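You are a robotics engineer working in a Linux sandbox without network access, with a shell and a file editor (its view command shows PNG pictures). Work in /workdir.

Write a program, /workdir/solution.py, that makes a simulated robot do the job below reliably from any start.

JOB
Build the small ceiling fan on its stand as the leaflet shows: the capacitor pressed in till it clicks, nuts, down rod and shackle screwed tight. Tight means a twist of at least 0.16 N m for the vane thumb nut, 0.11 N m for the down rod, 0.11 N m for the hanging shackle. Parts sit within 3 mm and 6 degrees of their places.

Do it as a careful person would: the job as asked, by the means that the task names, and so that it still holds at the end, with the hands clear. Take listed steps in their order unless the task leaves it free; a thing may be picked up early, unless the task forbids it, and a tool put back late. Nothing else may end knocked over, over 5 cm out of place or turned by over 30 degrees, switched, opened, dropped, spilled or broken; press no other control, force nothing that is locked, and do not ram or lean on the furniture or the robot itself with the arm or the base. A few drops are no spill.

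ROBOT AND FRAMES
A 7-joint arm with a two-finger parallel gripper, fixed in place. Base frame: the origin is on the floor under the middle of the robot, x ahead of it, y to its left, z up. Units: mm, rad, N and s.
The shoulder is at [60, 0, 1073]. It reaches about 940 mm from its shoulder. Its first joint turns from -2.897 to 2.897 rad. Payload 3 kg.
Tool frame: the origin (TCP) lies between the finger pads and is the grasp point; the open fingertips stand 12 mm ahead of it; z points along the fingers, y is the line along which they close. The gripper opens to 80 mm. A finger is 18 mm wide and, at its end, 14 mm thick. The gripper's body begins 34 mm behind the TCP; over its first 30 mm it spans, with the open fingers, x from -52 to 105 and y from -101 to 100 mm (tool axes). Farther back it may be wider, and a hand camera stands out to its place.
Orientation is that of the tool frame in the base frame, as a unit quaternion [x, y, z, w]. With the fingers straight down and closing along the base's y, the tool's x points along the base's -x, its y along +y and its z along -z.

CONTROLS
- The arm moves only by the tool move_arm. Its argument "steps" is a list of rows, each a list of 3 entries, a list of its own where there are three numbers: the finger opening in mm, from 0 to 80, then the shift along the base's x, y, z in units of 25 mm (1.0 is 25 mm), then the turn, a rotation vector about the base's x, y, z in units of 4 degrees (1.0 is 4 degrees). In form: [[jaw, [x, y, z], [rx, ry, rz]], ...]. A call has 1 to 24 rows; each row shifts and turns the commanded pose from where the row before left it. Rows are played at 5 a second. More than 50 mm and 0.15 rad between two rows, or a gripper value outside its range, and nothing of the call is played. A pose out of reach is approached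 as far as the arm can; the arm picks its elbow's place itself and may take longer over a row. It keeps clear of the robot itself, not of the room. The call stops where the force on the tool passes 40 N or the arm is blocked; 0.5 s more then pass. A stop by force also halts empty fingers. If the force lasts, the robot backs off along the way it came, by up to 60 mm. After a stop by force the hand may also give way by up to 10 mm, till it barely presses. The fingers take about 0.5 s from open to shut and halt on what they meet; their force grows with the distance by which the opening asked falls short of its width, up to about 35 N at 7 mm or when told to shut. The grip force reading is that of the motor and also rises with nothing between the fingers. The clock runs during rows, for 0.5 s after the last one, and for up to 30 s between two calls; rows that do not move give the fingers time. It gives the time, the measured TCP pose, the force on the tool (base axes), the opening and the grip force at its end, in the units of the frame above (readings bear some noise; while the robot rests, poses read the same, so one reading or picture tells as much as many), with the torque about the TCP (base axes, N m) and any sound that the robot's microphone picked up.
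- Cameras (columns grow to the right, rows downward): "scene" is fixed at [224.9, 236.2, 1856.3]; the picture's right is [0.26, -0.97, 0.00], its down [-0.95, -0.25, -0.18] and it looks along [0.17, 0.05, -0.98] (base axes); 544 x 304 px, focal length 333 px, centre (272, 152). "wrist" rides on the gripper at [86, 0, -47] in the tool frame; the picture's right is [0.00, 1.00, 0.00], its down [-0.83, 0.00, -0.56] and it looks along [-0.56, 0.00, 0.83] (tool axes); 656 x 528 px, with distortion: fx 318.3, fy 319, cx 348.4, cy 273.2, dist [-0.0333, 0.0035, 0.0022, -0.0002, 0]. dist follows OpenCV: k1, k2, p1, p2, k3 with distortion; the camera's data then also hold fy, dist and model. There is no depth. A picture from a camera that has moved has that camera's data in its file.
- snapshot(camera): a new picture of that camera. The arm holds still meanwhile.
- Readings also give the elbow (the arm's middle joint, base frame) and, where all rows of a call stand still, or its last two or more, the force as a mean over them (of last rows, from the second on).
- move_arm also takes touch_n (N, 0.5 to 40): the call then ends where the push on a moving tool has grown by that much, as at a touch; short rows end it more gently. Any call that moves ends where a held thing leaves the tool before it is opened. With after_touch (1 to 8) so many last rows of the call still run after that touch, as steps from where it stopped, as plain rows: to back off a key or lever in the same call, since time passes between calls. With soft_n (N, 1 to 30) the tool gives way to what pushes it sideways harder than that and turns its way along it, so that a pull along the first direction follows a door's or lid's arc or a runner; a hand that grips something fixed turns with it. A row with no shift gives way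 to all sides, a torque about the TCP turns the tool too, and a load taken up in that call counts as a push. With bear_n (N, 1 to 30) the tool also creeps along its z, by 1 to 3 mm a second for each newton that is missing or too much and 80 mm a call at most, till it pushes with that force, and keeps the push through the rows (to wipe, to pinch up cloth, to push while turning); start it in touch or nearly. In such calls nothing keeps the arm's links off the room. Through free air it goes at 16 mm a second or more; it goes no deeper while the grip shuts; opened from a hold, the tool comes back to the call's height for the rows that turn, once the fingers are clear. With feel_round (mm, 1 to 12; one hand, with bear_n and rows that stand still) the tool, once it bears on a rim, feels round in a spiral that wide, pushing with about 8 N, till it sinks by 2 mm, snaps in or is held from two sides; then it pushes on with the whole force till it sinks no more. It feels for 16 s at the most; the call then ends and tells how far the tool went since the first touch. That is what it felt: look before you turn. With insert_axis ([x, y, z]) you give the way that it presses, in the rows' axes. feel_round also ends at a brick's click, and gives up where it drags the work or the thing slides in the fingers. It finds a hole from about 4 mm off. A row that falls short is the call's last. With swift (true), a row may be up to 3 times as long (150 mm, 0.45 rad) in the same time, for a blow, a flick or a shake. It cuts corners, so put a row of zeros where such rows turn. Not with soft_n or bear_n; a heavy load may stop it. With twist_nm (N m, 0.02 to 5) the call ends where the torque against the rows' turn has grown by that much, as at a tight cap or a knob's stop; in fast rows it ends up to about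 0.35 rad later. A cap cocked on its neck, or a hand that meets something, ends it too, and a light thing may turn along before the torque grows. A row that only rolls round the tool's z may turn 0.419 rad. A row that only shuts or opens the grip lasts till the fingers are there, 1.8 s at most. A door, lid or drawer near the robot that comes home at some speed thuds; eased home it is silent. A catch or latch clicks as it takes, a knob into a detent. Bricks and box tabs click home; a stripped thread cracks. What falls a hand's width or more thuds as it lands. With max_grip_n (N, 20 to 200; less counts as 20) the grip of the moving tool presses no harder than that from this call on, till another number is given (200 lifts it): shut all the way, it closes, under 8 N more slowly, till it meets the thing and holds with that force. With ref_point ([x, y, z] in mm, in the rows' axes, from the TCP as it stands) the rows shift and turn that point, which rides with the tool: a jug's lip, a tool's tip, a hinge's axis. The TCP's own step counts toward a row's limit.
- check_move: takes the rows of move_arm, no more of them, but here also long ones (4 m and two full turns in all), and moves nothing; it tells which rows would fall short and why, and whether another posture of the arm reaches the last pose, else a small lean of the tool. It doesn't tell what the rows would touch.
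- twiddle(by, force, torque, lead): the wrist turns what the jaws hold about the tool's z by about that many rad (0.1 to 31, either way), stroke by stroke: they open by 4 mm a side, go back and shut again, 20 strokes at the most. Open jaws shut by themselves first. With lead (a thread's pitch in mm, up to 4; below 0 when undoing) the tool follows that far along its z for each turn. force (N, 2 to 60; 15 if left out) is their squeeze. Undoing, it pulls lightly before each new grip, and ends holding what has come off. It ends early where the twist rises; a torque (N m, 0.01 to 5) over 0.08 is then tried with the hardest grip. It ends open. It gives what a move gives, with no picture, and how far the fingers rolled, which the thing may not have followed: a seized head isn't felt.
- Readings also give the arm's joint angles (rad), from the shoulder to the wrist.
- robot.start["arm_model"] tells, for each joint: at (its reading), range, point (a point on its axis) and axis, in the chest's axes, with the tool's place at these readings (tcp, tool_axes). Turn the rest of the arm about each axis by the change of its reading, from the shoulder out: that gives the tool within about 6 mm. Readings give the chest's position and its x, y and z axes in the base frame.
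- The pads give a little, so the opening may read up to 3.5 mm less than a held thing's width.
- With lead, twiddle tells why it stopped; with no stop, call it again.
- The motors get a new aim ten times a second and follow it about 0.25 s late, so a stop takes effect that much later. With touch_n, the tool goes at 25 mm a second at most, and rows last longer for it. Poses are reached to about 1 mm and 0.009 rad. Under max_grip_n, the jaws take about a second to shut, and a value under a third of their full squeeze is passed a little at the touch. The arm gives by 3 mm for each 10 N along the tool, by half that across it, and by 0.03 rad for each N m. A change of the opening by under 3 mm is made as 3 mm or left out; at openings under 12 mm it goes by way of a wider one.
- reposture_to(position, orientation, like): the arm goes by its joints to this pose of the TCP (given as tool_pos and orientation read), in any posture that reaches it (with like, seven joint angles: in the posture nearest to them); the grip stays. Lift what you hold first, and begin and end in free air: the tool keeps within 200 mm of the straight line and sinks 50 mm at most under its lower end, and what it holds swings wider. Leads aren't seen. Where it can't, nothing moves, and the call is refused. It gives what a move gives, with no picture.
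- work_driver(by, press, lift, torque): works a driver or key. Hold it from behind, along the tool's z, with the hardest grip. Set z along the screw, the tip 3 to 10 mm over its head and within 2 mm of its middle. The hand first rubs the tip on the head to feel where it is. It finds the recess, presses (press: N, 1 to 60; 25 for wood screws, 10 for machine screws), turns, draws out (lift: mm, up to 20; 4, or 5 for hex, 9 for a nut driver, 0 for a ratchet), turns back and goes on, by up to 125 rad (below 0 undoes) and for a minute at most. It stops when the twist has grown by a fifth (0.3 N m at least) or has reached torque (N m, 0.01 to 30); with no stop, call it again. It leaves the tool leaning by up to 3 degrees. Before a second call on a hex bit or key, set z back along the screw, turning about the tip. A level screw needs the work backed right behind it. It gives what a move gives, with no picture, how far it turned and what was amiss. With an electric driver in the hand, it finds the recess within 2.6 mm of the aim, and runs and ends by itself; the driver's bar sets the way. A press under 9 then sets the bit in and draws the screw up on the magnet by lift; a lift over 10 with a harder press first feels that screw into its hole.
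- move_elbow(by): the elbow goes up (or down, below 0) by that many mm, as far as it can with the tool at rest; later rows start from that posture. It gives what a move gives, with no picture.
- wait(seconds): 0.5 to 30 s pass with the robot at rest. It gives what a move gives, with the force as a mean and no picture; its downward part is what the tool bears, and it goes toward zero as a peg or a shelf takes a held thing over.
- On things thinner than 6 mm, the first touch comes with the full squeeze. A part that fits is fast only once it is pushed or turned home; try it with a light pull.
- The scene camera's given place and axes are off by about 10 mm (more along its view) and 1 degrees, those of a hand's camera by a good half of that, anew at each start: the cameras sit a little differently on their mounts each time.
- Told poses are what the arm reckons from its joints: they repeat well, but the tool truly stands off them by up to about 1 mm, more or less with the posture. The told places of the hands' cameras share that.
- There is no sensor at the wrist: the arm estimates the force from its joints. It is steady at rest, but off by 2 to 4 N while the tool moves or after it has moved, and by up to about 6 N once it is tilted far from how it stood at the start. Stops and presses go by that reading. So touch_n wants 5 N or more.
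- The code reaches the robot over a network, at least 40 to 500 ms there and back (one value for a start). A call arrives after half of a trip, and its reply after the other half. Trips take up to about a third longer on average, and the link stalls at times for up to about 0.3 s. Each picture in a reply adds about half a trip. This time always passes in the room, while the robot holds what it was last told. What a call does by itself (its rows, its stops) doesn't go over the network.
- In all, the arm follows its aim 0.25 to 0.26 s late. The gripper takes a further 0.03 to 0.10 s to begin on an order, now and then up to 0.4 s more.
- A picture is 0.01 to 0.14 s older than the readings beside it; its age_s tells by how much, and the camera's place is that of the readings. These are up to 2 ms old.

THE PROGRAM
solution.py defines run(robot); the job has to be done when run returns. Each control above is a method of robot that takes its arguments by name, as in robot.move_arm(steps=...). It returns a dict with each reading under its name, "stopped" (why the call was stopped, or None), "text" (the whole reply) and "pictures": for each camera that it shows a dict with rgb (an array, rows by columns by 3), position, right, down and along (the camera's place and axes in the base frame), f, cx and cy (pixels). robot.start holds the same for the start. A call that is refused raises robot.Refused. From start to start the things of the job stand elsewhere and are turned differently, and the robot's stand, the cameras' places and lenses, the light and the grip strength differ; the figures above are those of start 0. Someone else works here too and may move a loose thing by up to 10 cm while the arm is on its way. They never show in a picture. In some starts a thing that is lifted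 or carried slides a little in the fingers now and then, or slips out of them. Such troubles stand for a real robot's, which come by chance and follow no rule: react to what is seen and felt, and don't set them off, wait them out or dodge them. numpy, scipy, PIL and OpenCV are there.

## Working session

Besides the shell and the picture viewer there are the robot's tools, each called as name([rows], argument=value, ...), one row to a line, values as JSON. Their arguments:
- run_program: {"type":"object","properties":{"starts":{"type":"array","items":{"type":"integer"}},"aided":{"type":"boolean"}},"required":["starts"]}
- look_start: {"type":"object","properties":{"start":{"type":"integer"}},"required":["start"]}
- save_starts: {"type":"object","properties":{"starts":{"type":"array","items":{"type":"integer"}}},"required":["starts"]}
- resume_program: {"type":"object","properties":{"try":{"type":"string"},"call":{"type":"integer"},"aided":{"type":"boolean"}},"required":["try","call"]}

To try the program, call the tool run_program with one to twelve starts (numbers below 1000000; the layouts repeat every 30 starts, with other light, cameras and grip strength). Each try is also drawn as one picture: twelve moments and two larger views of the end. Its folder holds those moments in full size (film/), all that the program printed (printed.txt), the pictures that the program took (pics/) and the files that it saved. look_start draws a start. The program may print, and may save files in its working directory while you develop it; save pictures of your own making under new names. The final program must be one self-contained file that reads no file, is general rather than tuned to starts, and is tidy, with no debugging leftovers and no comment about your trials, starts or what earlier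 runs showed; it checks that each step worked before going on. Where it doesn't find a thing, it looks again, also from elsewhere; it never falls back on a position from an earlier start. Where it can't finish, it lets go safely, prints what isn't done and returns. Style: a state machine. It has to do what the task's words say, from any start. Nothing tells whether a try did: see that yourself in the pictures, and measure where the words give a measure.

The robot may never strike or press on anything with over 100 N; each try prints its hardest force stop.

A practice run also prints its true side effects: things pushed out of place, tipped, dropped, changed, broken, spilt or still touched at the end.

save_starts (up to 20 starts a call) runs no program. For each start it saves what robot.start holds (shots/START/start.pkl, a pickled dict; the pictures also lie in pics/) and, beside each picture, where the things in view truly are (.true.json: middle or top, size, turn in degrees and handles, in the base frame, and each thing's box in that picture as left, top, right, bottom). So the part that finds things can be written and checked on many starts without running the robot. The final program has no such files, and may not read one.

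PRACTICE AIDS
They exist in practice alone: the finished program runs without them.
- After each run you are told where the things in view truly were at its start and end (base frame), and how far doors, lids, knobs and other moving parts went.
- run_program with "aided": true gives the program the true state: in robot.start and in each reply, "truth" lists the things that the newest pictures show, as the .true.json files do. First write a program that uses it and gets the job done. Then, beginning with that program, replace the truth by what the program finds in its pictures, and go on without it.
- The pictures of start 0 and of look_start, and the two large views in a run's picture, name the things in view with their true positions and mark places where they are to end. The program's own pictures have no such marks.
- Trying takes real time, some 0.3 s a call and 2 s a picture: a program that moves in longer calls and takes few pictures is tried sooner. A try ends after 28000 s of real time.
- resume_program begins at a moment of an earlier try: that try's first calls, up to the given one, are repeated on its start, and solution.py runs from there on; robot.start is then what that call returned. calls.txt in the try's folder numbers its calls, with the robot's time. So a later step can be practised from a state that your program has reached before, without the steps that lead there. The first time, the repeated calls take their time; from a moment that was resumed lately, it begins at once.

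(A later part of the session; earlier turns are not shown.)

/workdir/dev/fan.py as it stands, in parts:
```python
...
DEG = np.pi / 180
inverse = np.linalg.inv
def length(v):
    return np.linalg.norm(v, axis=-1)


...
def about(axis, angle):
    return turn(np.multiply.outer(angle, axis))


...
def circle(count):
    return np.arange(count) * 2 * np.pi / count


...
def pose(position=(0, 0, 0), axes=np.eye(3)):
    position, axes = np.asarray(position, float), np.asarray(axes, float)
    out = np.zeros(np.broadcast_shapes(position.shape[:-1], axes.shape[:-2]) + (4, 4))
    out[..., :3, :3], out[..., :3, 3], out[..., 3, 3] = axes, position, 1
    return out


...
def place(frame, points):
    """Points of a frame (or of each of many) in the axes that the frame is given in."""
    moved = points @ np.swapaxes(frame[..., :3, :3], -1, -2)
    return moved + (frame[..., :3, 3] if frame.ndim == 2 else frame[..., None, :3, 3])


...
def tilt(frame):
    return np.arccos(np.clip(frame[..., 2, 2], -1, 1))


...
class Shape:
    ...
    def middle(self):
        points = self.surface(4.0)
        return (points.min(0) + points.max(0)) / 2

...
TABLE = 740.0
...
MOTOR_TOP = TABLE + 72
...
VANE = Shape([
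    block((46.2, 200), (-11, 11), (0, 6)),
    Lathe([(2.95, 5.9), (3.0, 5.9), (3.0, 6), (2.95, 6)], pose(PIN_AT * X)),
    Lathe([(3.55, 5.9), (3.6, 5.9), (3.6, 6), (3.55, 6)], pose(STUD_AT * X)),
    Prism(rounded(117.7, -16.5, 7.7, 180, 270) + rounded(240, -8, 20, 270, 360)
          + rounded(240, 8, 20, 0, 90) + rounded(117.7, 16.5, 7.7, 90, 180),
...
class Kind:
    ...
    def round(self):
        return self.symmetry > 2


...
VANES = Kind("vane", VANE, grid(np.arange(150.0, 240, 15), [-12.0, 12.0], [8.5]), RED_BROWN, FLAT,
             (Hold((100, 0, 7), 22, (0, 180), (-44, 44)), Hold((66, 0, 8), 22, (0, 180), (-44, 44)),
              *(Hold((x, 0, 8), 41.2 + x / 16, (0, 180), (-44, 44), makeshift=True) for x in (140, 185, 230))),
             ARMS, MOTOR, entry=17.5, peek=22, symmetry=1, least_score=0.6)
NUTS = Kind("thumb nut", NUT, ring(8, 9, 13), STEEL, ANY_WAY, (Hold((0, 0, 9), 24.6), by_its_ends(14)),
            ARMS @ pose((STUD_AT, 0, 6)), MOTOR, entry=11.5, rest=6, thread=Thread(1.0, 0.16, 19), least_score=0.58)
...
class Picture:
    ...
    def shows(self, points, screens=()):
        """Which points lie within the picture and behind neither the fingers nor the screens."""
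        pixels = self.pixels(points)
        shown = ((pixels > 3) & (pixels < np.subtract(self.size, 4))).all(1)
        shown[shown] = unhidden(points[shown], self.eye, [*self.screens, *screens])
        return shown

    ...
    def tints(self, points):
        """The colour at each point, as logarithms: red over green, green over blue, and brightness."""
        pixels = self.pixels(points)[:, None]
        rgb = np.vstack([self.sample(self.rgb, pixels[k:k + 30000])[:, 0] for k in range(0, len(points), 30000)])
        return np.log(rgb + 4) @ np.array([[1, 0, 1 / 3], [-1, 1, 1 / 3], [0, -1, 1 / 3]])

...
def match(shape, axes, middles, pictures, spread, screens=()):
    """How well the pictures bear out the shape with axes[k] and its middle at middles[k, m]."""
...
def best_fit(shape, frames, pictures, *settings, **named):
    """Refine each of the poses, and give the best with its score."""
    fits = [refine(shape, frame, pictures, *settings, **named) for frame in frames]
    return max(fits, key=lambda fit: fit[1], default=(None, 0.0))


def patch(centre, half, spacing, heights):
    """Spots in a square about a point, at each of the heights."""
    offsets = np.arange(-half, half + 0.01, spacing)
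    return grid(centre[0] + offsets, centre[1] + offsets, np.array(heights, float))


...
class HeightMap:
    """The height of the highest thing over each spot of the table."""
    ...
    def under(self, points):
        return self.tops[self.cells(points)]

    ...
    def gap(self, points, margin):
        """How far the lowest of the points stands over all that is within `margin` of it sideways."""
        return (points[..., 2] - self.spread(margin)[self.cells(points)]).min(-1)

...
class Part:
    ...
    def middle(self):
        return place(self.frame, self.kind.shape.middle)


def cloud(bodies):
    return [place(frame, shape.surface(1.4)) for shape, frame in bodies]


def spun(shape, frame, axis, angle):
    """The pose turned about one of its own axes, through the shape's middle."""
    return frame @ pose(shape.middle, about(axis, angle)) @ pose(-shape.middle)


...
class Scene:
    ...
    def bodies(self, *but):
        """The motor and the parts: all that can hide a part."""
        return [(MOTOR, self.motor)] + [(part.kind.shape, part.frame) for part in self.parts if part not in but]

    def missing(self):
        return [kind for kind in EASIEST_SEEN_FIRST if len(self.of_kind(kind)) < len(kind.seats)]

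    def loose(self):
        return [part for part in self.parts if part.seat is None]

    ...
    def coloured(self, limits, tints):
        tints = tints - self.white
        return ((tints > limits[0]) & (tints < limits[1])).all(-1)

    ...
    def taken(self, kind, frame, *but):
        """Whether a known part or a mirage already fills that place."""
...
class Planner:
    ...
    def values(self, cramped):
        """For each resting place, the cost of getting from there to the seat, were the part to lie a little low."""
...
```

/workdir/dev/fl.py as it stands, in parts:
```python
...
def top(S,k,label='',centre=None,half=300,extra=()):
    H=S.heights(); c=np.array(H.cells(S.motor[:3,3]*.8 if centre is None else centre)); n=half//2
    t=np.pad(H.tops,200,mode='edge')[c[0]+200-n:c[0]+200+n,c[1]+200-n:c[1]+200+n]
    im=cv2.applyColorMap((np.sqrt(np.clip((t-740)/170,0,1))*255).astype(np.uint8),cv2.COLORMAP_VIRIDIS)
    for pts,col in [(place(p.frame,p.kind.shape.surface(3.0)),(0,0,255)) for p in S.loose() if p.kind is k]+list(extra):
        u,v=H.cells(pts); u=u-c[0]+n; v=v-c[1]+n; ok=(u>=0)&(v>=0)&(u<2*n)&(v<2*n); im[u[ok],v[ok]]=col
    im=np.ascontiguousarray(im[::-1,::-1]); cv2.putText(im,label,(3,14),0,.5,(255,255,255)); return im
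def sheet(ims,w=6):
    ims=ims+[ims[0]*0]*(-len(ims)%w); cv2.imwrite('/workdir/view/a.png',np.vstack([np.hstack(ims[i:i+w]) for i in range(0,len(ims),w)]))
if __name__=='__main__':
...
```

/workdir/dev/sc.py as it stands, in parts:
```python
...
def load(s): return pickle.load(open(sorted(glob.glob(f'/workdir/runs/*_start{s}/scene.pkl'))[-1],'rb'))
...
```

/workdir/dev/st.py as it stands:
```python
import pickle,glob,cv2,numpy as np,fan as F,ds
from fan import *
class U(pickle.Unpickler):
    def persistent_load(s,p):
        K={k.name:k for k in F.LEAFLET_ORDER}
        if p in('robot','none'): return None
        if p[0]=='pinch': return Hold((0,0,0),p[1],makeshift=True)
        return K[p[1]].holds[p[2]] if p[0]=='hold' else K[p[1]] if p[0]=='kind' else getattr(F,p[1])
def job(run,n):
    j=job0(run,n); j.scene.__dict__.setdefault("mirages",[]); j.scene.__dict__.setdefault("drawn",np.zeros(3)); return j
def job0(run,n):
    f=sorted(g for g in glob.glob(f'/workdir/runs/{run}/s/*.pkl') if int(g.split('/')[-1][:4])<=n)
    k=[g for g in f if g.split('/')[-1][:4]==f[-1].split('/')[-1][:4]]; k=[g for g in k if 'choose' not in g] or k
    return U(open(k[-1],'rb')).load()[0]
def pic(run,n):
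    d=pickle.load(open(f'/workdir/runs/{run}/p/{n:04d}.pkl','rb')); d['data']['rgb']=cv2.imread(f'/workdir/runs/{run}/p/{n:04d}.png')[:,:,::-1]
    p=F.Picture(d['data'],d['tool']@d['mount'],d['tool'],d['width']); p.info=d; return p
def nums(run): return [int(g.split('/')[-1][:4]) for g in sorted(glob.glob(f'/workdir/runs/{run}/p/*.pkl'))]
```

```bash
cd /workdir/runs; grep -v "^    \.[0-9]* elbow" 026_start55/log.txt | cut -c1-170 | head -60; echo; ls 026_start55 026_start55/film | head -40
```

```text
0 t=0 cpu=0 FIND_FAN 
22 t=54 cpu=9 SURVEY 
42 t=134 cpu=40 INSPECT vane [340. 503. 766.] t0
49 t=153 cpu=43 TAKE vane [340. 503. 766.] t0 H0 lean 8/8 cost 1.4 seat 2 let 0
    seen take [0.48 0.31 0.  ] [ 0. -0. -0.] score 0.79
    .52 move {'touch_n': 8} p [306.2 464.  775.5] F [-1.1 -0.3  1.8] T0.05 w 31.2 j3 0.11 j7 0.26 
58 t=168 cpu=43 FIT vane [341. 503. 766.] t0
   INJECT vane at 0.32 [424. 480. 841.]
!! fit: the part has slipped out of the fingers
59 t=172 cpu=43 RECOVER 
61 t=175 cpu=43 REGAIN 
70 t=194 cpu=44 SEEK 
   UNKNOWN fan vane [449.0, 449.0, 751.0] 170
205 t=578 cpu=115 INSPECT vane [276. 559. 766.] t0
214 t=605 cpu=117 TAKE vane [276. 559. 766.] t0 H0 lean 12/12 cost 0.8 seat 2 let 0
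    seen take [0.34 0.19 0.  ] [ 0. -0.  0.] score 0.78
    .217 move {'touch_n': 8} p [242.7 521.3 775.4] F [-0.5  1.3  2.2] T0.20 w 31.0 j3 0.09 j7 0.34 
223 t=621 cpu=117 FIT vane [277. 559. 766.] t0
    grip: part moved in hand [0.35 0.34 0.52] [ 0.1 -0.   0.3] score 0.60
    seen fit [0.32 0.51 0.  ] [ 0.  -0.  -0.1] score 0.69
    .232 move {'touch_n': 6} p [627.3 332.5 827.1] F [-0.1  0.1  2.4] T0.02 w 21.1 j3 -0.20 j7 0.55 stopped in row 17: touch
234 t=638 cpu=117 CHECK vane [677. 320. 817.] t1
    seen check [0.35 0.31 0.  ] [0. 0. 0.] score 0.76
    on fan [-0.03 -0.37  0.18] tilt 0.6
239 t=648 cpu=118 INSPECT vane [213. 615. 766.] t0
247 t=668 cpu=119 TAKE vane [213. 615. 766.] t0 H0 lean 0/0 cost 3.9 seat 0 let 0
    seen take [0.05 0.15 0.  ] [ 0. -0.  0.] score 0.81
    .250 move {'touch_n': 8} p [178.6 574.8 776. ] F [-0.9  0.8  2.3] T0.24 w 31.2 j3 0.02 j7 0.55 
256 t=683 cpu=119 FIT vane [213. 615. 766.] t0
   INJECT vane at 0.44 [291. 529. 818.]
!! fit: the part has slipped out of the fingers
258 t=689 cpu=119 RECOVER 
260 t=692 cpu=119 REGAIN 
270 t=715 cpu=120 SEEK 
   UNKNOWN fan vane [449.0, 449.0, 751.0] 170
   GIVEUP vane
434 t=1177 cpu=205 LEAVE 
not done: 2 x vane
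not done: 3 x thumb nut
not done: 1 x capacitor
not done: 1 x down rod
not done: 1 x motor canopy
not done: 1 x sleeve
not done: 1 x ceiling canopy
not done: 1 x shackle
END setbacks 2 calls 436 cpu 205 MB 340 done 1

026_start55:
calls.txt
film
film.png
log.txt
p
pics
printed.txt
s
solution.py
start.pkl

026_start55/film:
00_0s.png
01_29s.png
02_52s.png
03_126s.png
04_179s.png
05_258s.png
06_337s.png
07_504s.png
08_698s.png
09_919s.png
10_1026s.png
11_1186s.png
```

```bash
cd /workdir/runs; grep -v "^    \.[0-9]* elbow" 026_start47/log.txt | cut -c1-170 | head -130
```

```text
0 t=0 cpu=0 FIND_FAN 
21 t=60 cpu=9 SURVEY 
36 t=128 cpu=34 INSPECT thumb nut [699. 172. 755.] t0
44 t=154 cpu=37 TAKE thumb nut [699. 172. 755.] t0 H0 lean 4/4 cost 7.3 seat None let 0
    seen take [ 0.19 -0.    0.  ] [-0.  0. -0.] score 0.70
    .47 move {'touch_n': 8} p [700.4 172.6 766.1] F [-1.   0.2 -0.2] T0.06 w 33.8 j3 0.12 j7 0.69 
53 t=174 cpu=37 SET_ASIDE thumb nut [700. 172. 755.] t0
   INJECT thumb nut at 0.01 [699. 172. 775.]
!! set_aside: the part has slipped out of the fingers
54 t=177 cpu=37 RECOVER 
56 t=180 cpu=37 REGAIN 
65 t=204 cpu=38 SEEK 
80 t=256 cpu=52 INSPECT thumb nut [699. 171. 755.] t0
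88 t=277 cpu=54 TAKE thumb nut [699. 171. 755.] t0 H0 lean 8/8 cost 7.5 seat None let 0
    seen take [ 0.04 -0.18 -0.  ] [0. 0. 0.] score 0.73
    .92 move {'touch_n': 8} p [699.7 169.2 765.5] F [-0.1 -0.2 -0.1] T0.11 w 34.0 j3 -0.05 j7 1.00 
98 t=299 cpu=55 SET_ASIDE thumb nut [699. 171. 755.] t0
    .100 move {'touch_n': 5} p [600.  342.4 830. ] F [-1.1  0.1  0. ] T0.13 w 23.4 j3 0.29 j7 -0.72 stopped in row 14: touch
102 t=311 cpu=56 INSPECT vane [402. 482. 766.] t0
109 t=330 cpu=58 TAKE vane [401. 482. 766.] t0 H1 lean 8/8 cost 6.0 seat 0 let 0
    seen take [ 0.48 -0.09  0.  ] [ 0. -0. -0.] score 0.85
    .112 move {'touch_n': 8} p [339.8 423.8 773.7] F [-0.8  1.  -1.2] T0.13 w 30.4 j3 0.26 j7 0.36 
118 t=349 cpu=59 FIT vane [402. 482. 766.] t0
   INJECT vane at 0.55 [543. 351. 854.]
!! fit: the part has slipped out of the fingers
119 t=353 cpu=59 RECOVER 
121 t=357 cpu=59 REGAIN 
130 t=379 cpu=59 SEEK 
186 t=563 cpu=85 INSPECT vane [548. 354. 826.] t7
193 t=582 cpu=87 TAKE vane [548. 354. 825.] t8 H0 lean 15/12 cost 1.2 seat 0 let 0
    seen take [ 0.14 -0.01  0.  ] [-0.  0. -0.] score 0.88
    .196 move {'touch_n': 8} p [497.3 361.4 835.9] F [ 0.5 -0.5 -0.9] T0.02 w 31.0 j3 -0.29 j7 0.62 
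202 t=602 cpu=87 FIT vane [548. 354. 825.] t8
    grip: part moved in hand [-0.27 -0.01 -0.57] [ 0.  -0.8 -0.3] score 0.63
    seen fit [0.42 0.11 0.  ] [-0.   0.  -0.1] score 0.69
    .210 move {'touch_n': 6} p [595.2 251.4 827.9] F [-0.7 -0.3  0.8] T0.11 w 21.2 j3 -0.38 j7 0.82 stopped in row 18: touch
212 t=620 cpu=87 CHECK vane [630. 213. 819.] t0
    seen check [0.25 0.29 0.  ] [ 0.  0. -0.] score 0.75
    on fan [-0.23 -0.1  -0.1 ] tilt 0.1
217 t=631 cpu=88 INSPECT vane [344. 545. 766.] t0
225 t=653 cpu=90 TAKE vane [344. 545. 766.] t0 H0 lean 4/4 cost 3.6 seat 1 let 0
    seen take [ 0.32 -0.16  0.  ] [ 0. -0.  0.] score 0.82
    .228 move {'touch_n': 8} p [305.4 509.7 775.7] F [ 1.6 -0.4 -0.5] T0.02 w 31.2 j3 -0.13 j7 0.23 
234 t=672 cpu=90 FIT vane [344. 545. 766.] t0
    .235 move  p [327.4 487.8 806.9] F [ 0.4  1.  -0.4] T-0.02 w 0.0 j3 -0.12 j7 -0.06 stopped in row 5: the held thing left the tool
!! fit: the part has slipped out of the fingers
235 t=673 cpu=90 RECOVER 
237 t=677 cpu=90 REGAIN 
246 t=700 cpu=91 SEEK 
261 t=749 cpu=98 INSPECT vane [363. 527. 755.] t7
268 t=768 cpu=100 TAKE vane [363. 527. 755.] t7 H1 lean 9/4 cost 6.6 seat 1 let 0
    seen take [ 0.04 -0.43  0.  ] [ 0.  -0.   0.1] score 0.87
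    .271 move {'touch_n': 8} p [299.  467.9 765.6] F [0.  1.1 0. ] T0.12 w 31.0 j3 0.06 j7 0.08 
277 t=786 cpu=100 FIT vane [363. 527. 755.] t7
    grip: part moved in hand [-0.1  -0.17 -0.14] [-0.   0.2  0.3] score 0.73
    seen fit [0.43 0.04 0.  ] [ 0.   0.  -0.1] score 0.65
    .286 move {'touch_n': 6} p [462.4 311.4 847.2] F [0.5 0.3 1.6] T0.10 w 21.6 j3 0.26 j7 -2.50 stopped in row 5: touch
    .287 move {'bear_n': 8, 'feel_round': 4, 'insert_axis': [0, 0, -1]} p [461.5 314.5 845.2] F [-0.8 -1.1  0.5] T0.14 w 0.0 j3 0.26 j7 -2.48 the tool went since the firs
!! fit: the part has slipped out of the fingers
287 t=806 cpu=100 RECOVER 
289 t=809 cpu=100 REGAIN 
299 t=836 cpu=101 CHECK vane [377. 295. 834.] t0
    seen check [-0.18 -0.22 -0.  ] [-0.   0.  -0.3] score 0.77
!! the vane does not show on its seat
306 t=855 cpu=102 REGAIN 
315 t=879 cpu=103 SEEK 
   UNKNOWN fan vane [380.0, 285.0, 820.0] 5
481 t=1438 cpu=214 INSPECT vane [286. 607. 766.] t0
488 t=1462 cpu=216 TAKE vane [286. 607. 766.] t0 H0 lean 0/0 cost 2.9 seat 1 let 0
    seen take [ 0.27 -0.17  0.  ] [ 0. -0. -0.] score 0.82
    .491 move {'touch_n': 8} p [247.6 570.5 775.7] F [0.4 0.  0.4] T0.09 w 31.0 j3 -0.24 j7 0.32 
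497 t=1481 cpu=216 FIT vane [286. 607. 766.] t0
    grip: part moved in hand [-0.28  0.1  -0.49] [-0.  -0.6  0.2] score 0.70
    seen fit [ 0.42 -0.07  0.  ] [ 0.  0. -0.] score 0.56
    .506 move {'touch_n': 6} p [430.5 303.2 843.5] F [-0.4 -0.5  1.4] T0.22 w 21.2 j3 0.00 j7 -2.67 stopped in row 7: touch
    .507 move {'bear_n': 8, 'feel_round': 4, 'insert_axis': [0, 0, -1]} p [430.3 304.5 835.7] F [ 0.  -0.1  1.6] T0.08 w 21.2 j3 0.01 j7 -2.63 the tool went since the fir
    .508 move {'touch_n': 8} p [430.4 304.6 835.2] F [-0.1  0.1  0.6] T0.10 w 21.2 j3 0.01 j7 -2.63 stopped in row 4: touch
!! the vane did not go on
    grip: part moved in hand [-0.35 -0.12 -0.64] [-0.2 -0.6 -0.1] score 0.66
    seen fit [ 0.66  0.28 -0.  ] [ 0.  0. -0.] score 0.62
    .515 move {'touch_n': 6} p [430.1 303.  836.2] F [-0.1  0.4 -0.5] T0.16 w 21.2 j3 0.03 j7 -2.65 stopped in row 12: touch
    .516 move {'bear_n': 8, 'feel_round': 4, 'insert_axis': [0, 0, -1]} p [430.4 302.5 834.6] F [1.5 0.5 5.9] T0.20 w 21.2 j3 0.07 j7 -2.66 the tool went since the first 
    .517 move {'touch_n': 8} p [430.3 302.6 834.6] F [ 2.8 -0.1  0.9] T0.21 w 21.2 j3 0.07 j7 -2.66 stopped in row 4: touch
!! the vane did not go on
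    grip: part moved in hand [-0.01  0.25  0.01] [-0.  -1.2 -0.2] score 0.58
    seen fit [ 0.46 -0.04  0.  ] [ 0.   0.  -0.1] score 0.65
    .526 move {'touch_n': 6} p [430.1 303.5 834.8] F [0.  0.9 0.4] T0.13 w 21.2 j3 0.08 j7 -2.59 stopped in row 14: touch
    .527 move {'bear_n': 8, 'feel_round': 4, 'insert_axis': [0, 0, -1]} p [429.3 304.6 833.8] F [  4.6 -12.    7.8] T-0.13 w 21.2 j3 0.09 j7 -2.54 the tool went since the
    .528 move {'touch_n': 8} p [429.4 304.6 833.9] F [-0.1  0.   0.9] T0.16 w 21.2 j3 0.09 j7 -2.54 stopped in row 4: touch
!! the vane did not go on
529 t=1573 cpu=217 SET_ASIDE vane [286. 607. 766.] t0
    .532 move {'touch_n': 5} p [247.5 570.8 774.2] F [0.4 0.6 1. ] T0.25 w 21.2 j3 -0.17 j7 0.34 stopped in row 13: touch
534 t=1589 cpu=217 REGAIN 
554 t=1642 cpu=226 INSPECT vane [286. 608. 765.] t0
562 t=1674 cpu=228 TAKE vane [286. 606. 766.] t0 H0 lean 0/0 cost 2.9 seat 1 let 0
    seen take [ 0.34 -0.09  0.  ] [ 0. -0. -0.] score 0.80
    .565 move {'touch_n': 8} p [246.3 570.  775.7] F [0.  0.1 1. ] T0.23 w 31.2 j3 0.01 j7 0.53 
571 t=1693 cpu=228 FIT vane [286. 606. 766.] t0
    .572 move  p [358.5 460.1 834.7] F [ 0.1 -1.  -0.9] T0.31 w 0.0 j3 0.22 j7 -0.74 stopped in row 15: the held thing left the tool
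!! fit: the part has slipped out of the fingers
572 t=1696 cpu=228 RECOVER 
574 t=1700 cpu=228 REGAIN 
583 t=1723 cpu=229 SEEK 
   UNKNOWN fan vane [380.0, 286.0, 818.0] 0
   GIVEUP vane
730 t=2220 cpu=326 LEAVE 
not done: 2 x vane
not done: 3 x thumb nut
not done: 1 x capacitor
not done: 1 x down rod
not done: 1 x motor canopy
not done: 1 x sleeve
not done: 1 x ceiling canopy
not done: 1 x shackle
END setbacks 9 calls 732 cpu 326 MB 345 done 1
```

```bash
cd /workdir/dev; cat > t50.py <<'E'
from st import *
import sys
def lastseek(run):
    return [(n,pickle.load(open(f'/workdir/runs/{run}/p/{n:04d}.pkl','rb'))) for n in nums(run)]
ims=[]
for run,tgt,lo in [('026_start55',(449,449,751),70),('026_start55',(289,529,757),270),('026_start47',(380,285,820),300),('026_start47',(339,528,762),583),('026_start45',(511,469,825),0),('026_start45',(505,471,827),0),('026_start50',(697,422,749),0),('026_start83',(457,240,751),380)]:
    best=None
    for n,d in lastseek(run):
        if n<lo or not d['truth']: continue
        t=[t for t in d['truth'] if length(np.array(t['centre'])-tgt)<3]
        if not t: continue
        cam=d['tool']@d['mount']; v=place(inverse(cam),np.array(tgt,float)); sc=np.hypot(v[0],v[1])/v[2]+v[2]/1000
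        if v[2]>0 and (best is None or sc<best[0]): best=(sc,n,t[0])
    print(run,tgt,best and (best[1],{k:v for k,v in best[2].items() if k!='box'}))
    if best:
        im=cv2.imread(f'/workdir/runs/{run}/p/{best[1]:04d}.png'); cv2.putText(im,f'{run} {best[1]}',(5,20),0,0.7,(0,0,255),2); ims.append(cv2.resize(im,None,fx=.72,fy=.72))
while len(ims)%4: ims.append(ims[0]*0)
cv2.imwrite('/workdir/view/a.png',np.vstack([np.hstack(ims[i:i+4]) for i in range(0,len(ims),4)]))
E
OMP_NUM_THREADS=1 python t50.py
```

```text
026_start55 (449, 449, 751) (297, {'name': 'fan vane', 'centre': [449.0, 449.0, 751.0], 'size': [214.0, 56.0, 12.0], 'yaw': 29.0, 'tilt': 170, 'foot_top_z': [732.0, 771.0]})
026_start55 (289, 529, 757) (305, {'name': 'fan vane', 'centre': [289.0, 529.0, 757.0], 'size': [214.0, 56.0, 12.0], 'yaw': 119.0, 'tilt': 17, 'foot_top_z': [743.0, 771.0]})
026_start47 (380, 285, 820) (317, {'name': 'fan vane', 'centre': [380.0, 285.0, 820.0], 'size': [214.0, 56.0, 12.0], 'yaw': -162.0, 'tilt': 5, 'foot_top_z': [804.0, 836.0]})
026_start47 (339, 528, 762) (595, {'name': 'fan vane', 'centre': [339.0, 528.0, 762.0], 'size': [214.0, 56.0, 12.0], 'yaw': 95.0, 'tilt': 5, 'foot_top_z': [750.0, 775.0]})
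026_start45 (511, 469, 825) (76, {'name': 'fan vane', 'centre': [511.0, 469.0, 825.0], 'size': [214.0, 56.0, 12.0], 'yaw': -3.0, 'tilt': 17, 'foot_top_z': [798.0, 852.0]})
026_start45 (505, 471, 827) (292, {'name': 'fan vane', 'centre': [505.0, 471.0, 827.0], 'size': [214.0, 56.0, 12.0], 'yaw': -22.0, 'tilt': 44, 'foot_top_z': [801.0, 853.0]})
026_start50 (697, 422, 749) (141, {'name': 'fan vane', 'centre': [697.0, 422.0, 749.0], 'size': [214.0, 56.0, 12.0], 'yaw': 37.0, 'tilt': 21, 'foot_top_z': [734.0, 765.0]})
026_start83 (457, 240, 751) (422, {'name': 'vane thumb nut', 'centre': [457.0, 240.0, 751.0], 'size': [25.0, 25.0, 14.0], 'yaw': -177.0, 'tilt': 45, 'foot_top_z': [734.0, 768.0]})
```

View /workdir/view/a.png

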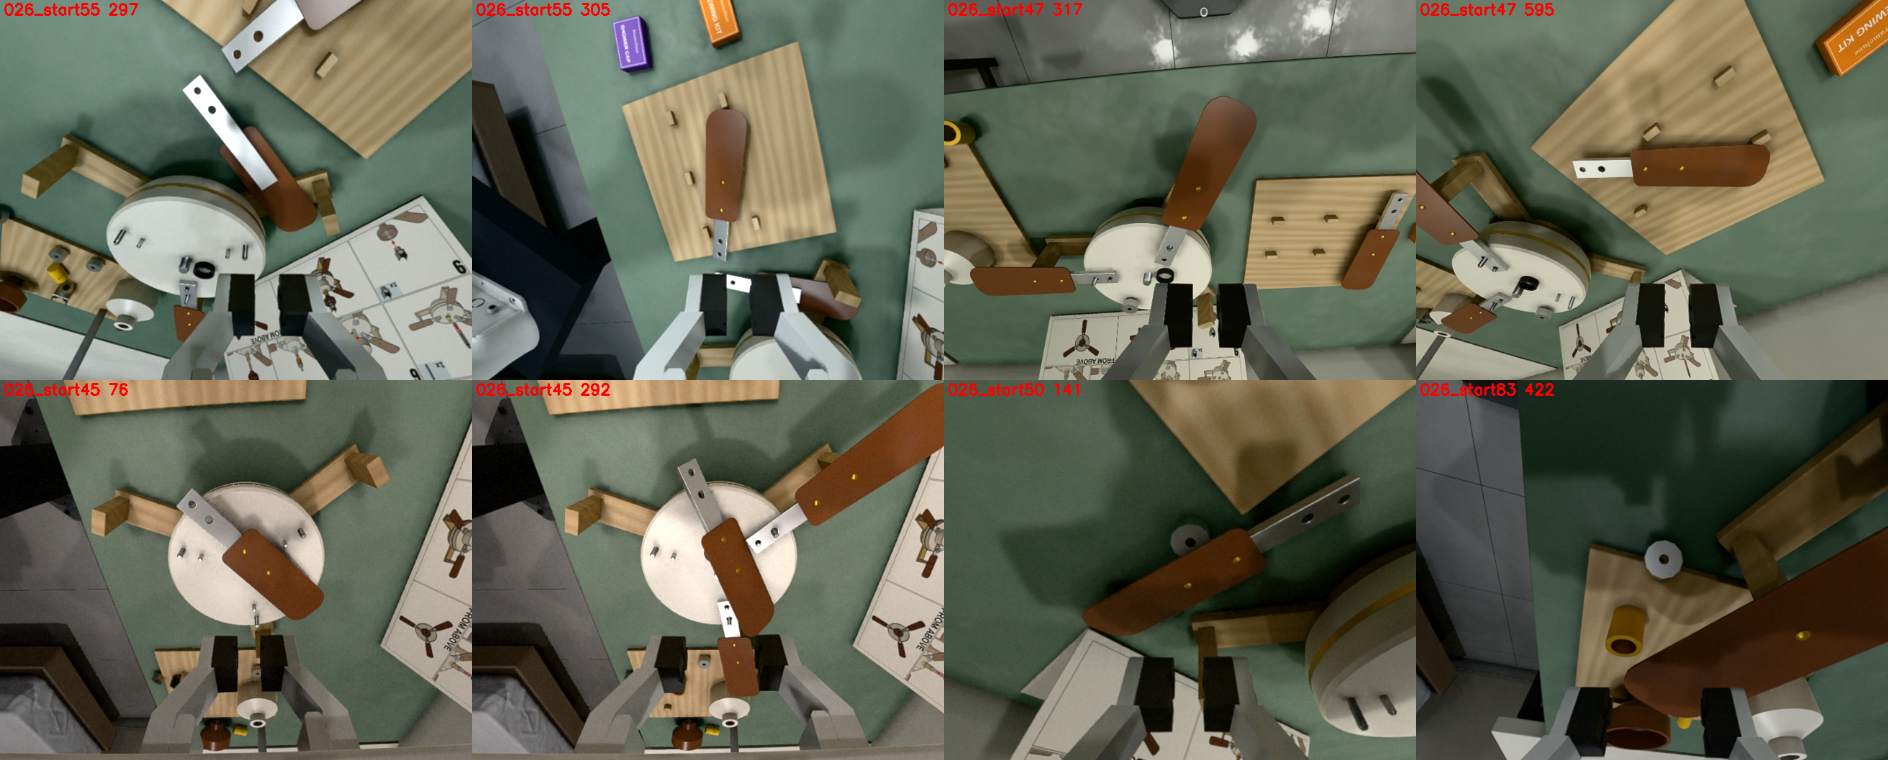

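```bash
cd /workdir/runs; grep -v "^    \.[0-9]* elbow" 026_start50/log.txt | cut -c1-150 | uniq | sed -n 18,50p; echo; grep -v "^    \.[0-9]* elbow" 026_start83/log.txt | cut -c1-150 | uniq | grep -v "^    [sg.]" | sed -n 1,22p;  grep -v "^    \.[0-9]* elbow" 026_start83/log.txt | cut -c1-150 | uniq | tail -22; cat ../dev/fl.py | head -40; cat ../dev/t48.py
```

```text
    grip: part moved in hand [0.17 0.15 0.35] [0.  0.5 0. ] score 0.61
    seen fit [ 0.44 -0.43  0.  ] [-0.  -0.   0.1] score 0.62
    .170 move {'touch_n': 6} p [618.9 475.  827.4] F [-1.5 -1.   1.7] T0.07 w 21.0 j3 -0.11 j7 0.44 stopped in row 17: touch
172 t=491 cpu=100 CHECK vane [671. 486. 817.] t0
    seen check [0.19 0.25 0.  ] [ 0.  0. -0.] score 0.82
    on fan [-0.05 -0.55 -0.43] tilt 0.3
177 t=500 cpu=101 INSPECT vane [164. 694. 766.] t0
185 t=520 cpu=102 TAKE vane [164. 695. 766.] t0 H0 lean 0/0 cost 4.9 seat 2 let 0
    seen take [-0.18 -0.15  0.  ] [-0.   0.   0.1] score 0.83
    .189 move {'touch_n': 8} p [126.1 657.9 775. ] F [-0.5  0.8  0.9] T0.27 w 31.1 j3 0.20 j7 -2.29 
195 t=536 cpu=103 FIT vane [164. 695. 766.] t0
    grip: part moved in hand [0.21 0.07 0.24] [-0.1 -0.1  0.2] score 0.86
    seen fit [ 0.11 -0.38 -0.  ] [ 0.  0. -0.] score 0.70
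    .204 move {'touch_n': 6} p [491.2 361.3 827.3] F [-0.2  0.4  2.3] T0.31 w 21.0 j3 -0.36 j7 -0.77 stopped in row 17: touch
206 t=554 cpu=103 CHECK vane [474. 309. 818.] t0
    seen check [-0.14 -0.28  0.  ] [ 0.  -0.   0.1] score 0.76
    on fan [ 0.5   0.36 -0.63] tilt 0.8
!! no vane can be taken
219 t=586 cpu=224 LEAVE 
not done: 1 x vane
not done: 3 x thumb nut
not done: 1 x capacitor
not done: 1 x down rod
not done: 1 x motor canopy
not done: 1 x sleeve
not done: 1 x ceiling canopy
not done: 1 x shackle
END setbacks 72 calls 220 cpu 224 MB 348 done 2

0 t=0 cpu=0 FIND_FAN 
22 t=56 cpu=9 SURVEY 
42 t=139 cpu=41 INSPECT thumb nut [448. 220. 756.] t2
50 t=163 cpu=44 TAKE thumb nut [449. 220. 755.] t0 H0 lean 16/16 cost 7.1 seat None let 0
59 t=181 cpu=44 SET_ASIDE thumb nut [449. 221. 755.] t0
   INJECT thumb nut at 0.12 [455. 242. 819.]
!! set_aside: the part has slipped out of the fingers
60 t=184 cpu=45 RECOVER 
62 t=187 cpu=45 REGAIN 
71 t=208 cpu=45 SEEK 
86 t=258 cpu=59 INSPECT thumb nut [523. 254. 755.] t0
94 t=277 cpu=63 TAKE thumb nut [524. 253. 755.] t0 H0 lean 20/20 cost 5.7 seat None let 0
103 t=294 cpu=63 SET_ASIDE thumb nut [524. 254. 755.] t0
108 t=308 cpu=64 INSPECT vane [201. 578. 766.] t0
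115 t=326 cpu=67 TAKE vane [201. 578. 766.] t0 H1 lean 8/8 cost 7.3 seat 1 let 0
124 t=342 cpu=67 FIT vane [201. 578. 766.] t0
   INJECT vane at 0.65 [421. 376. 857.]
!! fit: the part has slipped out of the fingers
126 t=348 cpu=67 RECOVER 
128 t=351 cpu=67 REGAIN 
137 t=372 cpu=68 SEEK 
152 t=413 cpu=74 INSPECT vane [420. 366. 818.] t0
392 t=1080 cpu=111 FIT thumb nut [664. 369. 746.] t1
    grip: part moved in hand [-0.24 -0.03 -0.63] [-0.1  0.1 -0. ] score 0.58
    seen fit [ 0.51 -0.58 -0.  ] [ 0.  0. -0.] score 0.70
    .399 move {'touch_n': 6} p [475.4 511.9 841.5] F [ 0.6 -1.3 -0.7] T-0.02 w 23.8 j3 0.29 j7 -0.52 stopped in row 9: touch
401 t=1092 cpu=111 TIGHTEN thumb nut [476. 512. 831.] t0
    .403 move {'touch_n': 8} p [474.9 512.1 842.3] F [-0.3 -1.7  2. ] T0.02 w 33.8 j3 0.30 j7 -0.51 
    .408 twid {'by': 31, 'lead': 1.0, 'force': 15.0, 'torque': 0.28} p [475.9 512.1 844. ] F [ 0.1 -1.2 -0.8] T-0.21 w 37.6 j3 -0.39 j7 2.07 fingers r
    .410 twid {'by': 31, 'lead': 1.0, 'force': 15.0, 'torque': 0.28} p [475.2 511.7 843.2] F [ 0.2 -1.4  0.4] T-0.10 w 37.6 j3 -0.38 j7 2.07 fingers r
    .412 twid {'by': 31, 'lead': 1.0, 'force': 15.0, 'torque': 0.28} p [475.4 511.6 843.1] F [-0.3 -1.9  0.7] T0.03 w 35.2 j3 0.23 j7 -0.44 fingers ro
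413 t=1269 cpu=111 CHECK thumb nut [476. 512. 831.] t0
    seen check [ 0.01 -0.32  0.  ] [-0.  0.  0.] score 0.74
    on fan [ 0.29 -0.06 -0.25] tilt 0.4
!! no thumb nut can be taken
425 t=1300 cpu=282 LEAVE 
not done: 1 x thumb nut
not done: 1 x capacitor
not done: 1 x down rod
not done: 1 x motor canopy
not done: 1 x sleeve
not done: 1 x ceiling canopy
not done: 1 x shackle
END setbacks 75 calls 426 cpu 282 MB 348 done 5
import pickle,fz,cv2,numpy as np
from fan import *
import fan as F
C=pickle.load(open('/workdir/dev/cases.pkl','rb'))
def case(i):
    c=C[i]; S,K=fz.scene(c['s']); S.motor=c['motor']; S.parts=[Part(fz.KN[n],f.copy(),s) for n,f,s in c['parts']]; return S,K,fz.KN[c['kind']]
def top(S,k,label='',centre=None,half=300,extra=()):
    H=S.heights(); c=np.array(H.cells(S.motor[:3,3]*.8 if centre is None else centre)); n=half//2
    t=np.pad(H.tops,200,mode='edge')[c[0]+200-n:c[0]+200+n,c[1]+200-n:c[1]+200+n]
    im=cv2.applyColorMap((np.sqrt(np.clip((t-740)/170,0,1))*255).astype(np.uint8),cv2.COLORMAP_VIRIDIS)
    for pts,col in [(place(p.frame,p.kind.shape.surface(3.0)),(0,0,255)) for p in S.loose() if p.kind is k]+list(extra):
        u,v=H.cells(pts); u=u-c[0]+n; v=v-c[1]+n; ok=(u>=0)&(v>=0)&(u<2*n)&(v<2*n); im[u[ok],v[ok]]=col
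    im=np.ascontiguousarray(im[::-1,::-1]); cv2.putText(im,label,(3,14),0,.5,(255,255,255)); return im
def sheet(ims,w=6):
    ims=ims+[ims[0]*0]*(-len(ims)%w); cv2.imwrite('/workdir/view/a.png',np.vstack([np.hstack(ims[i:i+w]) for i in range(0,len(ims),w)]))
if __name__=='__main__':
    ims=[]
    for i in range(len(C)):
        S,K,k=case(i); ims.append(top(S,k,'%d L%d %s'%(i,C[i]['s'],k.name),S.motor[:3,3]-(0,110,0),270))
    sheet(ims)
from fl import *
import sys,time
for i in map(int,sys.argv[1:]):
    S,K,k=case(i); t=time.time(); o=[]
    for n in range(7):
        freed=S.drawn.any() and next_move(K,S.shifted(-S.drawn),k)
        m=None if freed else next_move(K,S,k)
        if m is None:
            sh=-S.drawn if S.drawn.any() else freeing_shift(K,S,k,[])
            if sh is None: o.append('FAIL'); break
            S=S.shifted(sh); o.append('stand %.0f'%length(sh)); continue
        o.append('%s H%d %s t%.0f c%.0f'%(m.part.kind.name[:3],(m.part.kind.holds+(m.hold,)).index(m.hold),m.goal[:3,3].round(),np.degrees(tilt(m.goal)),m.cost)); m.part.frame=m.goal; m.part.rests+=(m.goal,)
        if m.seat is not None: o[-1]='seat'; break
    print(i,k.name,'%.0fs'%(time.time()-t),' | '.join(o),flush=True)
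```

```bash
cd /workdir/dev; cat > t51.py <<'E'
from st import *
from fl import top,sheet
ims=[]
for run,n,k in [('026_start50',219,VANES),('026_start83',425,NUTS)]:
    j=job(run,n); S=j.scene
    for p in S.loose(): 
        if p.kind is k: print(run,p.kind.name,p.middle.round(),'t%.0f'%np.degrees(tilt(p.frame)),p.inspected)
    print(S.motor[:3,3], j.shifts_tried)
    im=top(S,k,run,S.motor[:3,3],360); ims.append(cv2.resize(im,None,fx=2,fy=2,interpolation=cv2.INTER_NEAREST))
sheet(ims,2)
E
OMP_NUM_THREADS=1 python t51.py; grep -v "^    \.[0-9]* elbow" ../runs/026_start50/log.txt | cut -c1-150 | uniq | sed -n 1,17p
```

```text
026_start50 vane [696. 422. 749.] t20 True
[521.49 455.21 812.  ] []
026_start83 thumb nut [456. 239. 750.] t45 True
[423.44 455.58 812.  ] []
0 t=0 cpu=0 FIND_FAN 
22 t=54 cpu=9 SURVEY 
43 t=135 cpu=40 INSPECT vane [281. 572. 766.] t0
50 t=153 cpu=43 TAKE vane [281. 571. 766.] t0 H0 lean 0/0 cost 2.0 seat 1 let 0
    seen take [ 0.16 -0.06  0.  ] [ 0. -0. -0.] score 0.78
    .53 move {'touch_n': 8} p [243.  534.2 775.1] F [-0.3 -0.1  1.2] T0.09 w 30.9 j3 0.06 j7 0.54 
59 t=170 cpu=43 FIT vane [281. 571. 766.] t0
   INJECT vane at 0.98 [676. 465. 854.]
!! fit: the part has slipped out of the fingers
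61 t=177 cpu=43 RECOVER 
63 t=180 cpu=43 REGAIN 
72 t=201 cpu=44 SEEK 
144 t=434 cpu=97 INSPECT vane [223. 633. 766.] t0
152 t=456 cpu=100 TAKE vane [223. 633. 766.] t0 H0 lean 0/0 cost 1.3 seat 1 let 0
    seen take [0.41 0.23 0.  ] [ 0. -0. -0.] score 0.77
    .155 move {'touch_n': 8} p [183.6 596.7 775.7] F [-0.6  0.4  2.8] T0.21 w 31.1 j3 0.04 j7 0.65 
161 t=472 cpu=100 FIT vane [223. 633. 766.] t0
```

View /workdir/view/a.png

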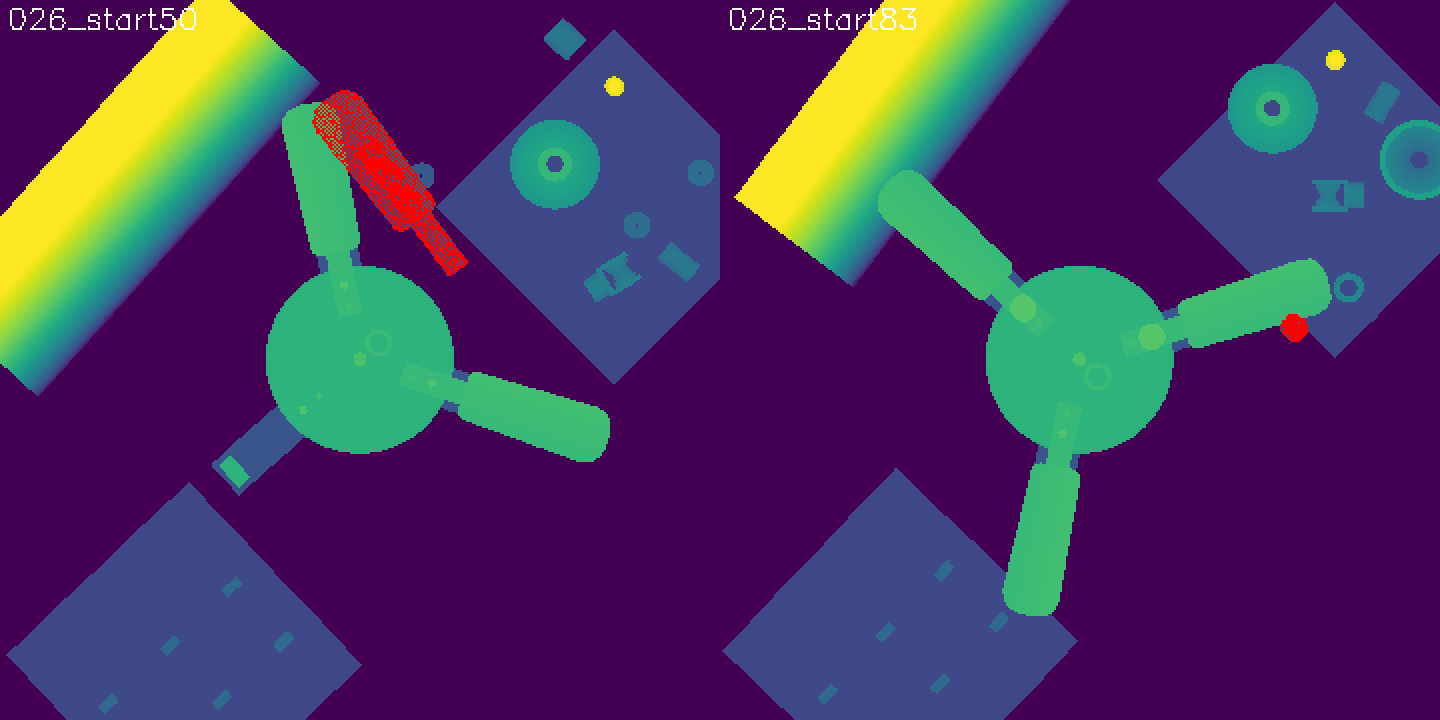

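```bash
cd /workdir/dev; cat > vd.py <<'E'
"""dataset of surveys made while a vane was missing"""
from st import *
import re,os
def cases(prefixes):
    for d in sorted(glob.glob('/workdir/runs/*_start*')):
        run=os.path.basename(d)
        if run[:3] not in prefixes: continue
        for f in sorted(glob.glob(d+'/s/*_seek.pkl')):
            n=int(os.path.basename(f)[:4])
            try: j=U(open(f,'rb')).load()[0]
            except Exception as e: continue
            S=j.scene; S.__dict__.setdefault('mirages',[]); S.__dict__.setdefault('drawn',np.zeros(3))
            if VANES in S.missing() and S.lost_at:
                P=[pic(run,m) for m in [m for m in nums(run) if m>n][:4]]
                T={tuple(t['centre']):t for p in P for t in p.info.get('truth') or [] if t['name']=='fan vane'}
                T=[t for t in T.values() if all(length(p.middle-t['centre'])>6 for p in S.parts)]
                yield run,n,S,P,T
E
cat > t52.py <<'E'
from vd import *
import time,sys
ATT=(about(Z,circle(60))[:,None]@np.array([about(Y,p*DEG)@about(X,r*DEG) for p in(-16,0,16) for r in(0,180)])).reshape(-1,3,3)
def search2(shape,axes,spots,pictures,spread,count,apart):
    tiles = np.unique((spots[:, :2] - spots[:, :2].min(0)) // 150, axis=0, return_inverse=True)[1].ravel()
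    scores, best = np.zeros((len(axes), len(spots))), []
    rises=np.zeros((len(axes),3))
    for tile in range(tiles.max() + 1):
        scores[:, tiles == tile] = match(shape, axes, spots[tiles == tile] + rises[:, None], pictures, spread)
    while len(best) < count and scores.max() > 0:
        k, m = np.unravel_index(scores.argmax(), scores.shape)
        best.append((pose(spots[m], axes[k]) @ pose(-shape.middle),scores.max()))
        scores[:,length(spots - spots[m]) < apart] = 0
    return best
def fallen(self,spots,pictures):
    known,middles=HeightMap(cloud(self.bodies()[1:])),[]
    for level in np.arange(TABLE+8,MOTOR_TOP+35,12):
        probes=spots*(1,1,0)+level*Z
        votes=sum(self.coloured(VANES.tints,p.tints(probes))&p.shows(probes) for p in pictures)
        likely=HeightMap([probes[(votes>=2)&(np.abs(known.under(probes)-level)>20)]])
        middles.append(probes[likely.gap(probes[:,None],12)<=0])
    middles=np.vstack(middles); print('   spots',len(middles))
    if not len(middles): return
    for rough,s in search2(VANE,ATT,middles,pictures,5,4,35):
        starts=[spun(VANE,rough,X,a*DEG) for a in(0,-30,30,180)]
        f,sc=best_fit(VANE,starts,pictures,screens=self.bodies(),reaches=(10,8,5,3,2))
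        yield rough,s,f,sc
for run,n,S,P,T in cases(sys.argv[1:]):
    print(run,n,[(t['centre'],t.get('tilt')) for t in T]); t0=time.time()
    for r,s,f,sc in fallen(S,patch(S.lost_at[-1],210,6,[TABLE]),P):
        print('      rough',place(r,VANE.middle).round(),'%.2f'%s,'->',place(f,VANE.middle).round(),'t%.0f %.2f'%(np.degrees(tilt(f)),sc),'taken' if S.taken(VANES,f) else '')
    print('   %.1fs'%(time.time()-t0))
E
OMP_NUM_THREADS=1 python t52.py 026 2>&1 | tail -100
```

```text
026_start45 63 [([511.0, 469.0, 825.0], 17)]
   spots 5135
      rough [508. 469. 820.] 0.67 -> [511. 469. 824.] t17 0.86 
      rough [346. 643. 796.] 0.53 -> [348. 638. 798.] t19 0.22 
      rough [514. 481. 784.] 0.51 -> [518. 480. 784.] t161 0.47 
      rough [472. 469. 820.] 0.50 -> [479. 470. 821.] t174 0.38 
   6.3s
026_start47 130 [([549.0, 354.0, 826.0], 7)]
   spots 4915
      rough [547. 355. 820.] 0.77 -> [548. 355. 826.] t7 0.84 taken
      rough [679. 463. 772.] 0.49 -> [682. 468. 763.] t116 0.44 
      rough [727. 475. 808.] 0.48 -> [733. 492. 796.] t33 0.35 
      rough [691. 493. 808.] 0.47 -> [686. 503. 806.] t37 0.33 
   6.0s
026_start47 246 [([364.0, 527.0, 755.0], 7)]
   spots 5349
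      rough [282. 611. 748.] 0.63 -> [286. 607. 766.] t1 0.88 taken
      rough [360. 527. 772.] 0.60 -> [363. 527. 755.] t7 0.86 
      rough [294. 593. 784.] 0.51 -> [289. 604. 772.] t6 0.46 taken
      rough [252. 587. 748.] 0.47 -> [266. 597. 752.] t38 0.37 
   6.4s
026_start47 315 [([380.0, 285.0, 820.0], 5)]
   spots 3492
      rough [383. 287. 820.] 0.73 -> [379. 285. 820.] t5 0.85 
      rough [581. 497. 784.] 0.49 -> [586. 498. 774.] t37 0.32 taken
      rough [323. 269. 808.] 0.47 -> [322. 265. 810.] t26 0.31 
      rough [419. 299. 820.] 0.47 -> [410. 295. 824.] t7 0.39 
   5.3s
026_start47 583 [([339.0, 528.0, 762.0], 5), ([380.0, 286.0, 818.0], 0)]
   spots 3926
      rough [337. 529. 772.] 0.69 -> [338. 528. 762.] t5 0.85 
      rough [373. 301. 832.] 0.54 -> [378. 286. 818.] t0 0.82 
      rough [517. 421. 772.] 0.48 -> [521. 416. 767.] t153 0.35 
      rough [451. 337. 784.] 0.47 -> [462. 334. 775.] t155 0.22 
   5.2s
026_start49 65 [([387.0, 513.0, 755.0], 6)]
   spots 7903
      rough [229. 653. 748.] 0.65 -> [241. 649. 765.] t1 0.79 taken
      rough [295. 587. 748.] 0.61 -> [298. 588. 759.] t18 0.66 taken
      rough [247. 635. 784.] 0.59 -> [248. 636. 781.] t15 0.37 
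      rough [385. 515. 772.] 0.56 -> [387. 513. 754.] t6 0.90 
   7.2s
026_start49 140 [([303.0, 587.0, 766.0], 0)]
   spots 6327
      rough [299. 585. 772.] 0.72 -> [303. 587. 766.] t1 0.85 
      rough [239. 651. 748.] 0.60 -> [241. 649. 765.] t1 0.87 taken
      rough [491. 513. 784.] 0.53 -> [500. 502. 774.] t133 0.31 
      rough [245. 633. 784.] 0.51 -> [247. 641. 776.] t32 0.29 
   5.9s
026_start49 217 [([408.0, 635.0, 755.0], 7)]
   spots 3637
      rough [407. 637. 772.] 0.55 -> [408. 635. 754.] t6 0.89 
      rough [245. 709. 772.] 0.45 -> [237. 716. 763.] t34 0.26 
      rough [221. 739. 772.] 0.44 -> [204. 748. 750.] t158 0.26 
      rough [233. 451. 844.] 0.43 -> [234. 452. 842.] t16 0.22 
   5.1s
026_start50 72 [([697.0, 422.0, 749.0], 21)]
   spots 4106
      rough [688. 424. 772.] 0.58 -> [696. 422. 749.] t21 0.84 
      rough [646. 676. 820.] 0.50 -> [645. 678. 819.] t148 0.29 
      rough [760. 628. 808.] 0.48 -> [758. 629. 809.] t11 0.41 
      rough [730. 292. 748.] 0.48 -> [732. 286. 741.] t2 0.47 
   5.5s
026_start55 70 [([449.0, 449.0, 751.0], 170)]
   spots 5500
      rough [267. 564. 748.] 0.66 -> [277. 559. 766.] t1 0.79 taken
      rough [447. 450. 772.] 0.58 -> [447. 448. 751.] t171 0.74 
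      rough [291. 546. 772.] 0.58 -> [284. 557. 758.] t15 0.61 taken
      rough [303. 546. 808.] 0.53 -> [294. 553. 787.] t7 0.35 
   5.9s
026_start55 270 [([289.0, 529.0, 757.0], 17), ([449.0, 449.0, 751.0], 170)]
   spots 3848
      rough [287. 527. 772.] 0.64 -> [287. 528. 757.] t17 0.84 
      rough [443. 449. 772.] 0.60 -> [447. 448. 751.] t170 0.80 
      rough [449. 455. 808.] 0.49 -> [447. 450. 800.] t30 0.33 
      rough [407. 449. 784.] 0.48 -> [404. 445. 785.] t134 0.24 
   5.3s
026_start83 137 [([420.0, 368.0, 818.0], 2)]
   spots 5255
      rough [418. 369. 820.] 0.77 -> [420. 367. 818.] t2 0.82 
      rough [598. 147. 820.] 0.53 -> [600. 146. 818.] t30 0.27 
      rough [412. 369. 784.] 0.51 -> [416. 368. 808.] t27 0.51 
      rough [466. 327. 820.] 0.51 -> [467. 325. 815.] t11 0.29 
   5.6s
026_start83 211 [([172.0, 643.0, 756.0], 10)]
   spots 5682
      rough [ 72. 699. 748.] 0.61 -> [ 77. 695. 766.] t0 0.83 taken
      rough [174. 639. 772.] 0.57 -> [172. 642. 756.] t10 0.82 
      rough [ 30. 663. 748.] 0.51 -> [ 41. 666. 745.] t24 0.29 
      rough [ 90. 687. 784.] 0.50 -> [ 82. 692. 773.] t6 0.43 taken
   5.6s
026_start83 287 [([100.0, 688.0, 756.0], 9)]
   spots 3743
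      rough [ 96. 684. 772.] 0.56 -> [101. 687. 755.] t9 0.80 
      rough [270. 546. 844.] 0.54 -> [271. 547. 844.] t16 0.13 
      rough [-54. 510. 820.] 0.49 -> [-63. 502. 813.] t16 0.28 
      rough [-24. 480. 820.] 0.47 -> [-27. 478. 813.] t27 0.24 
   4.6s
```

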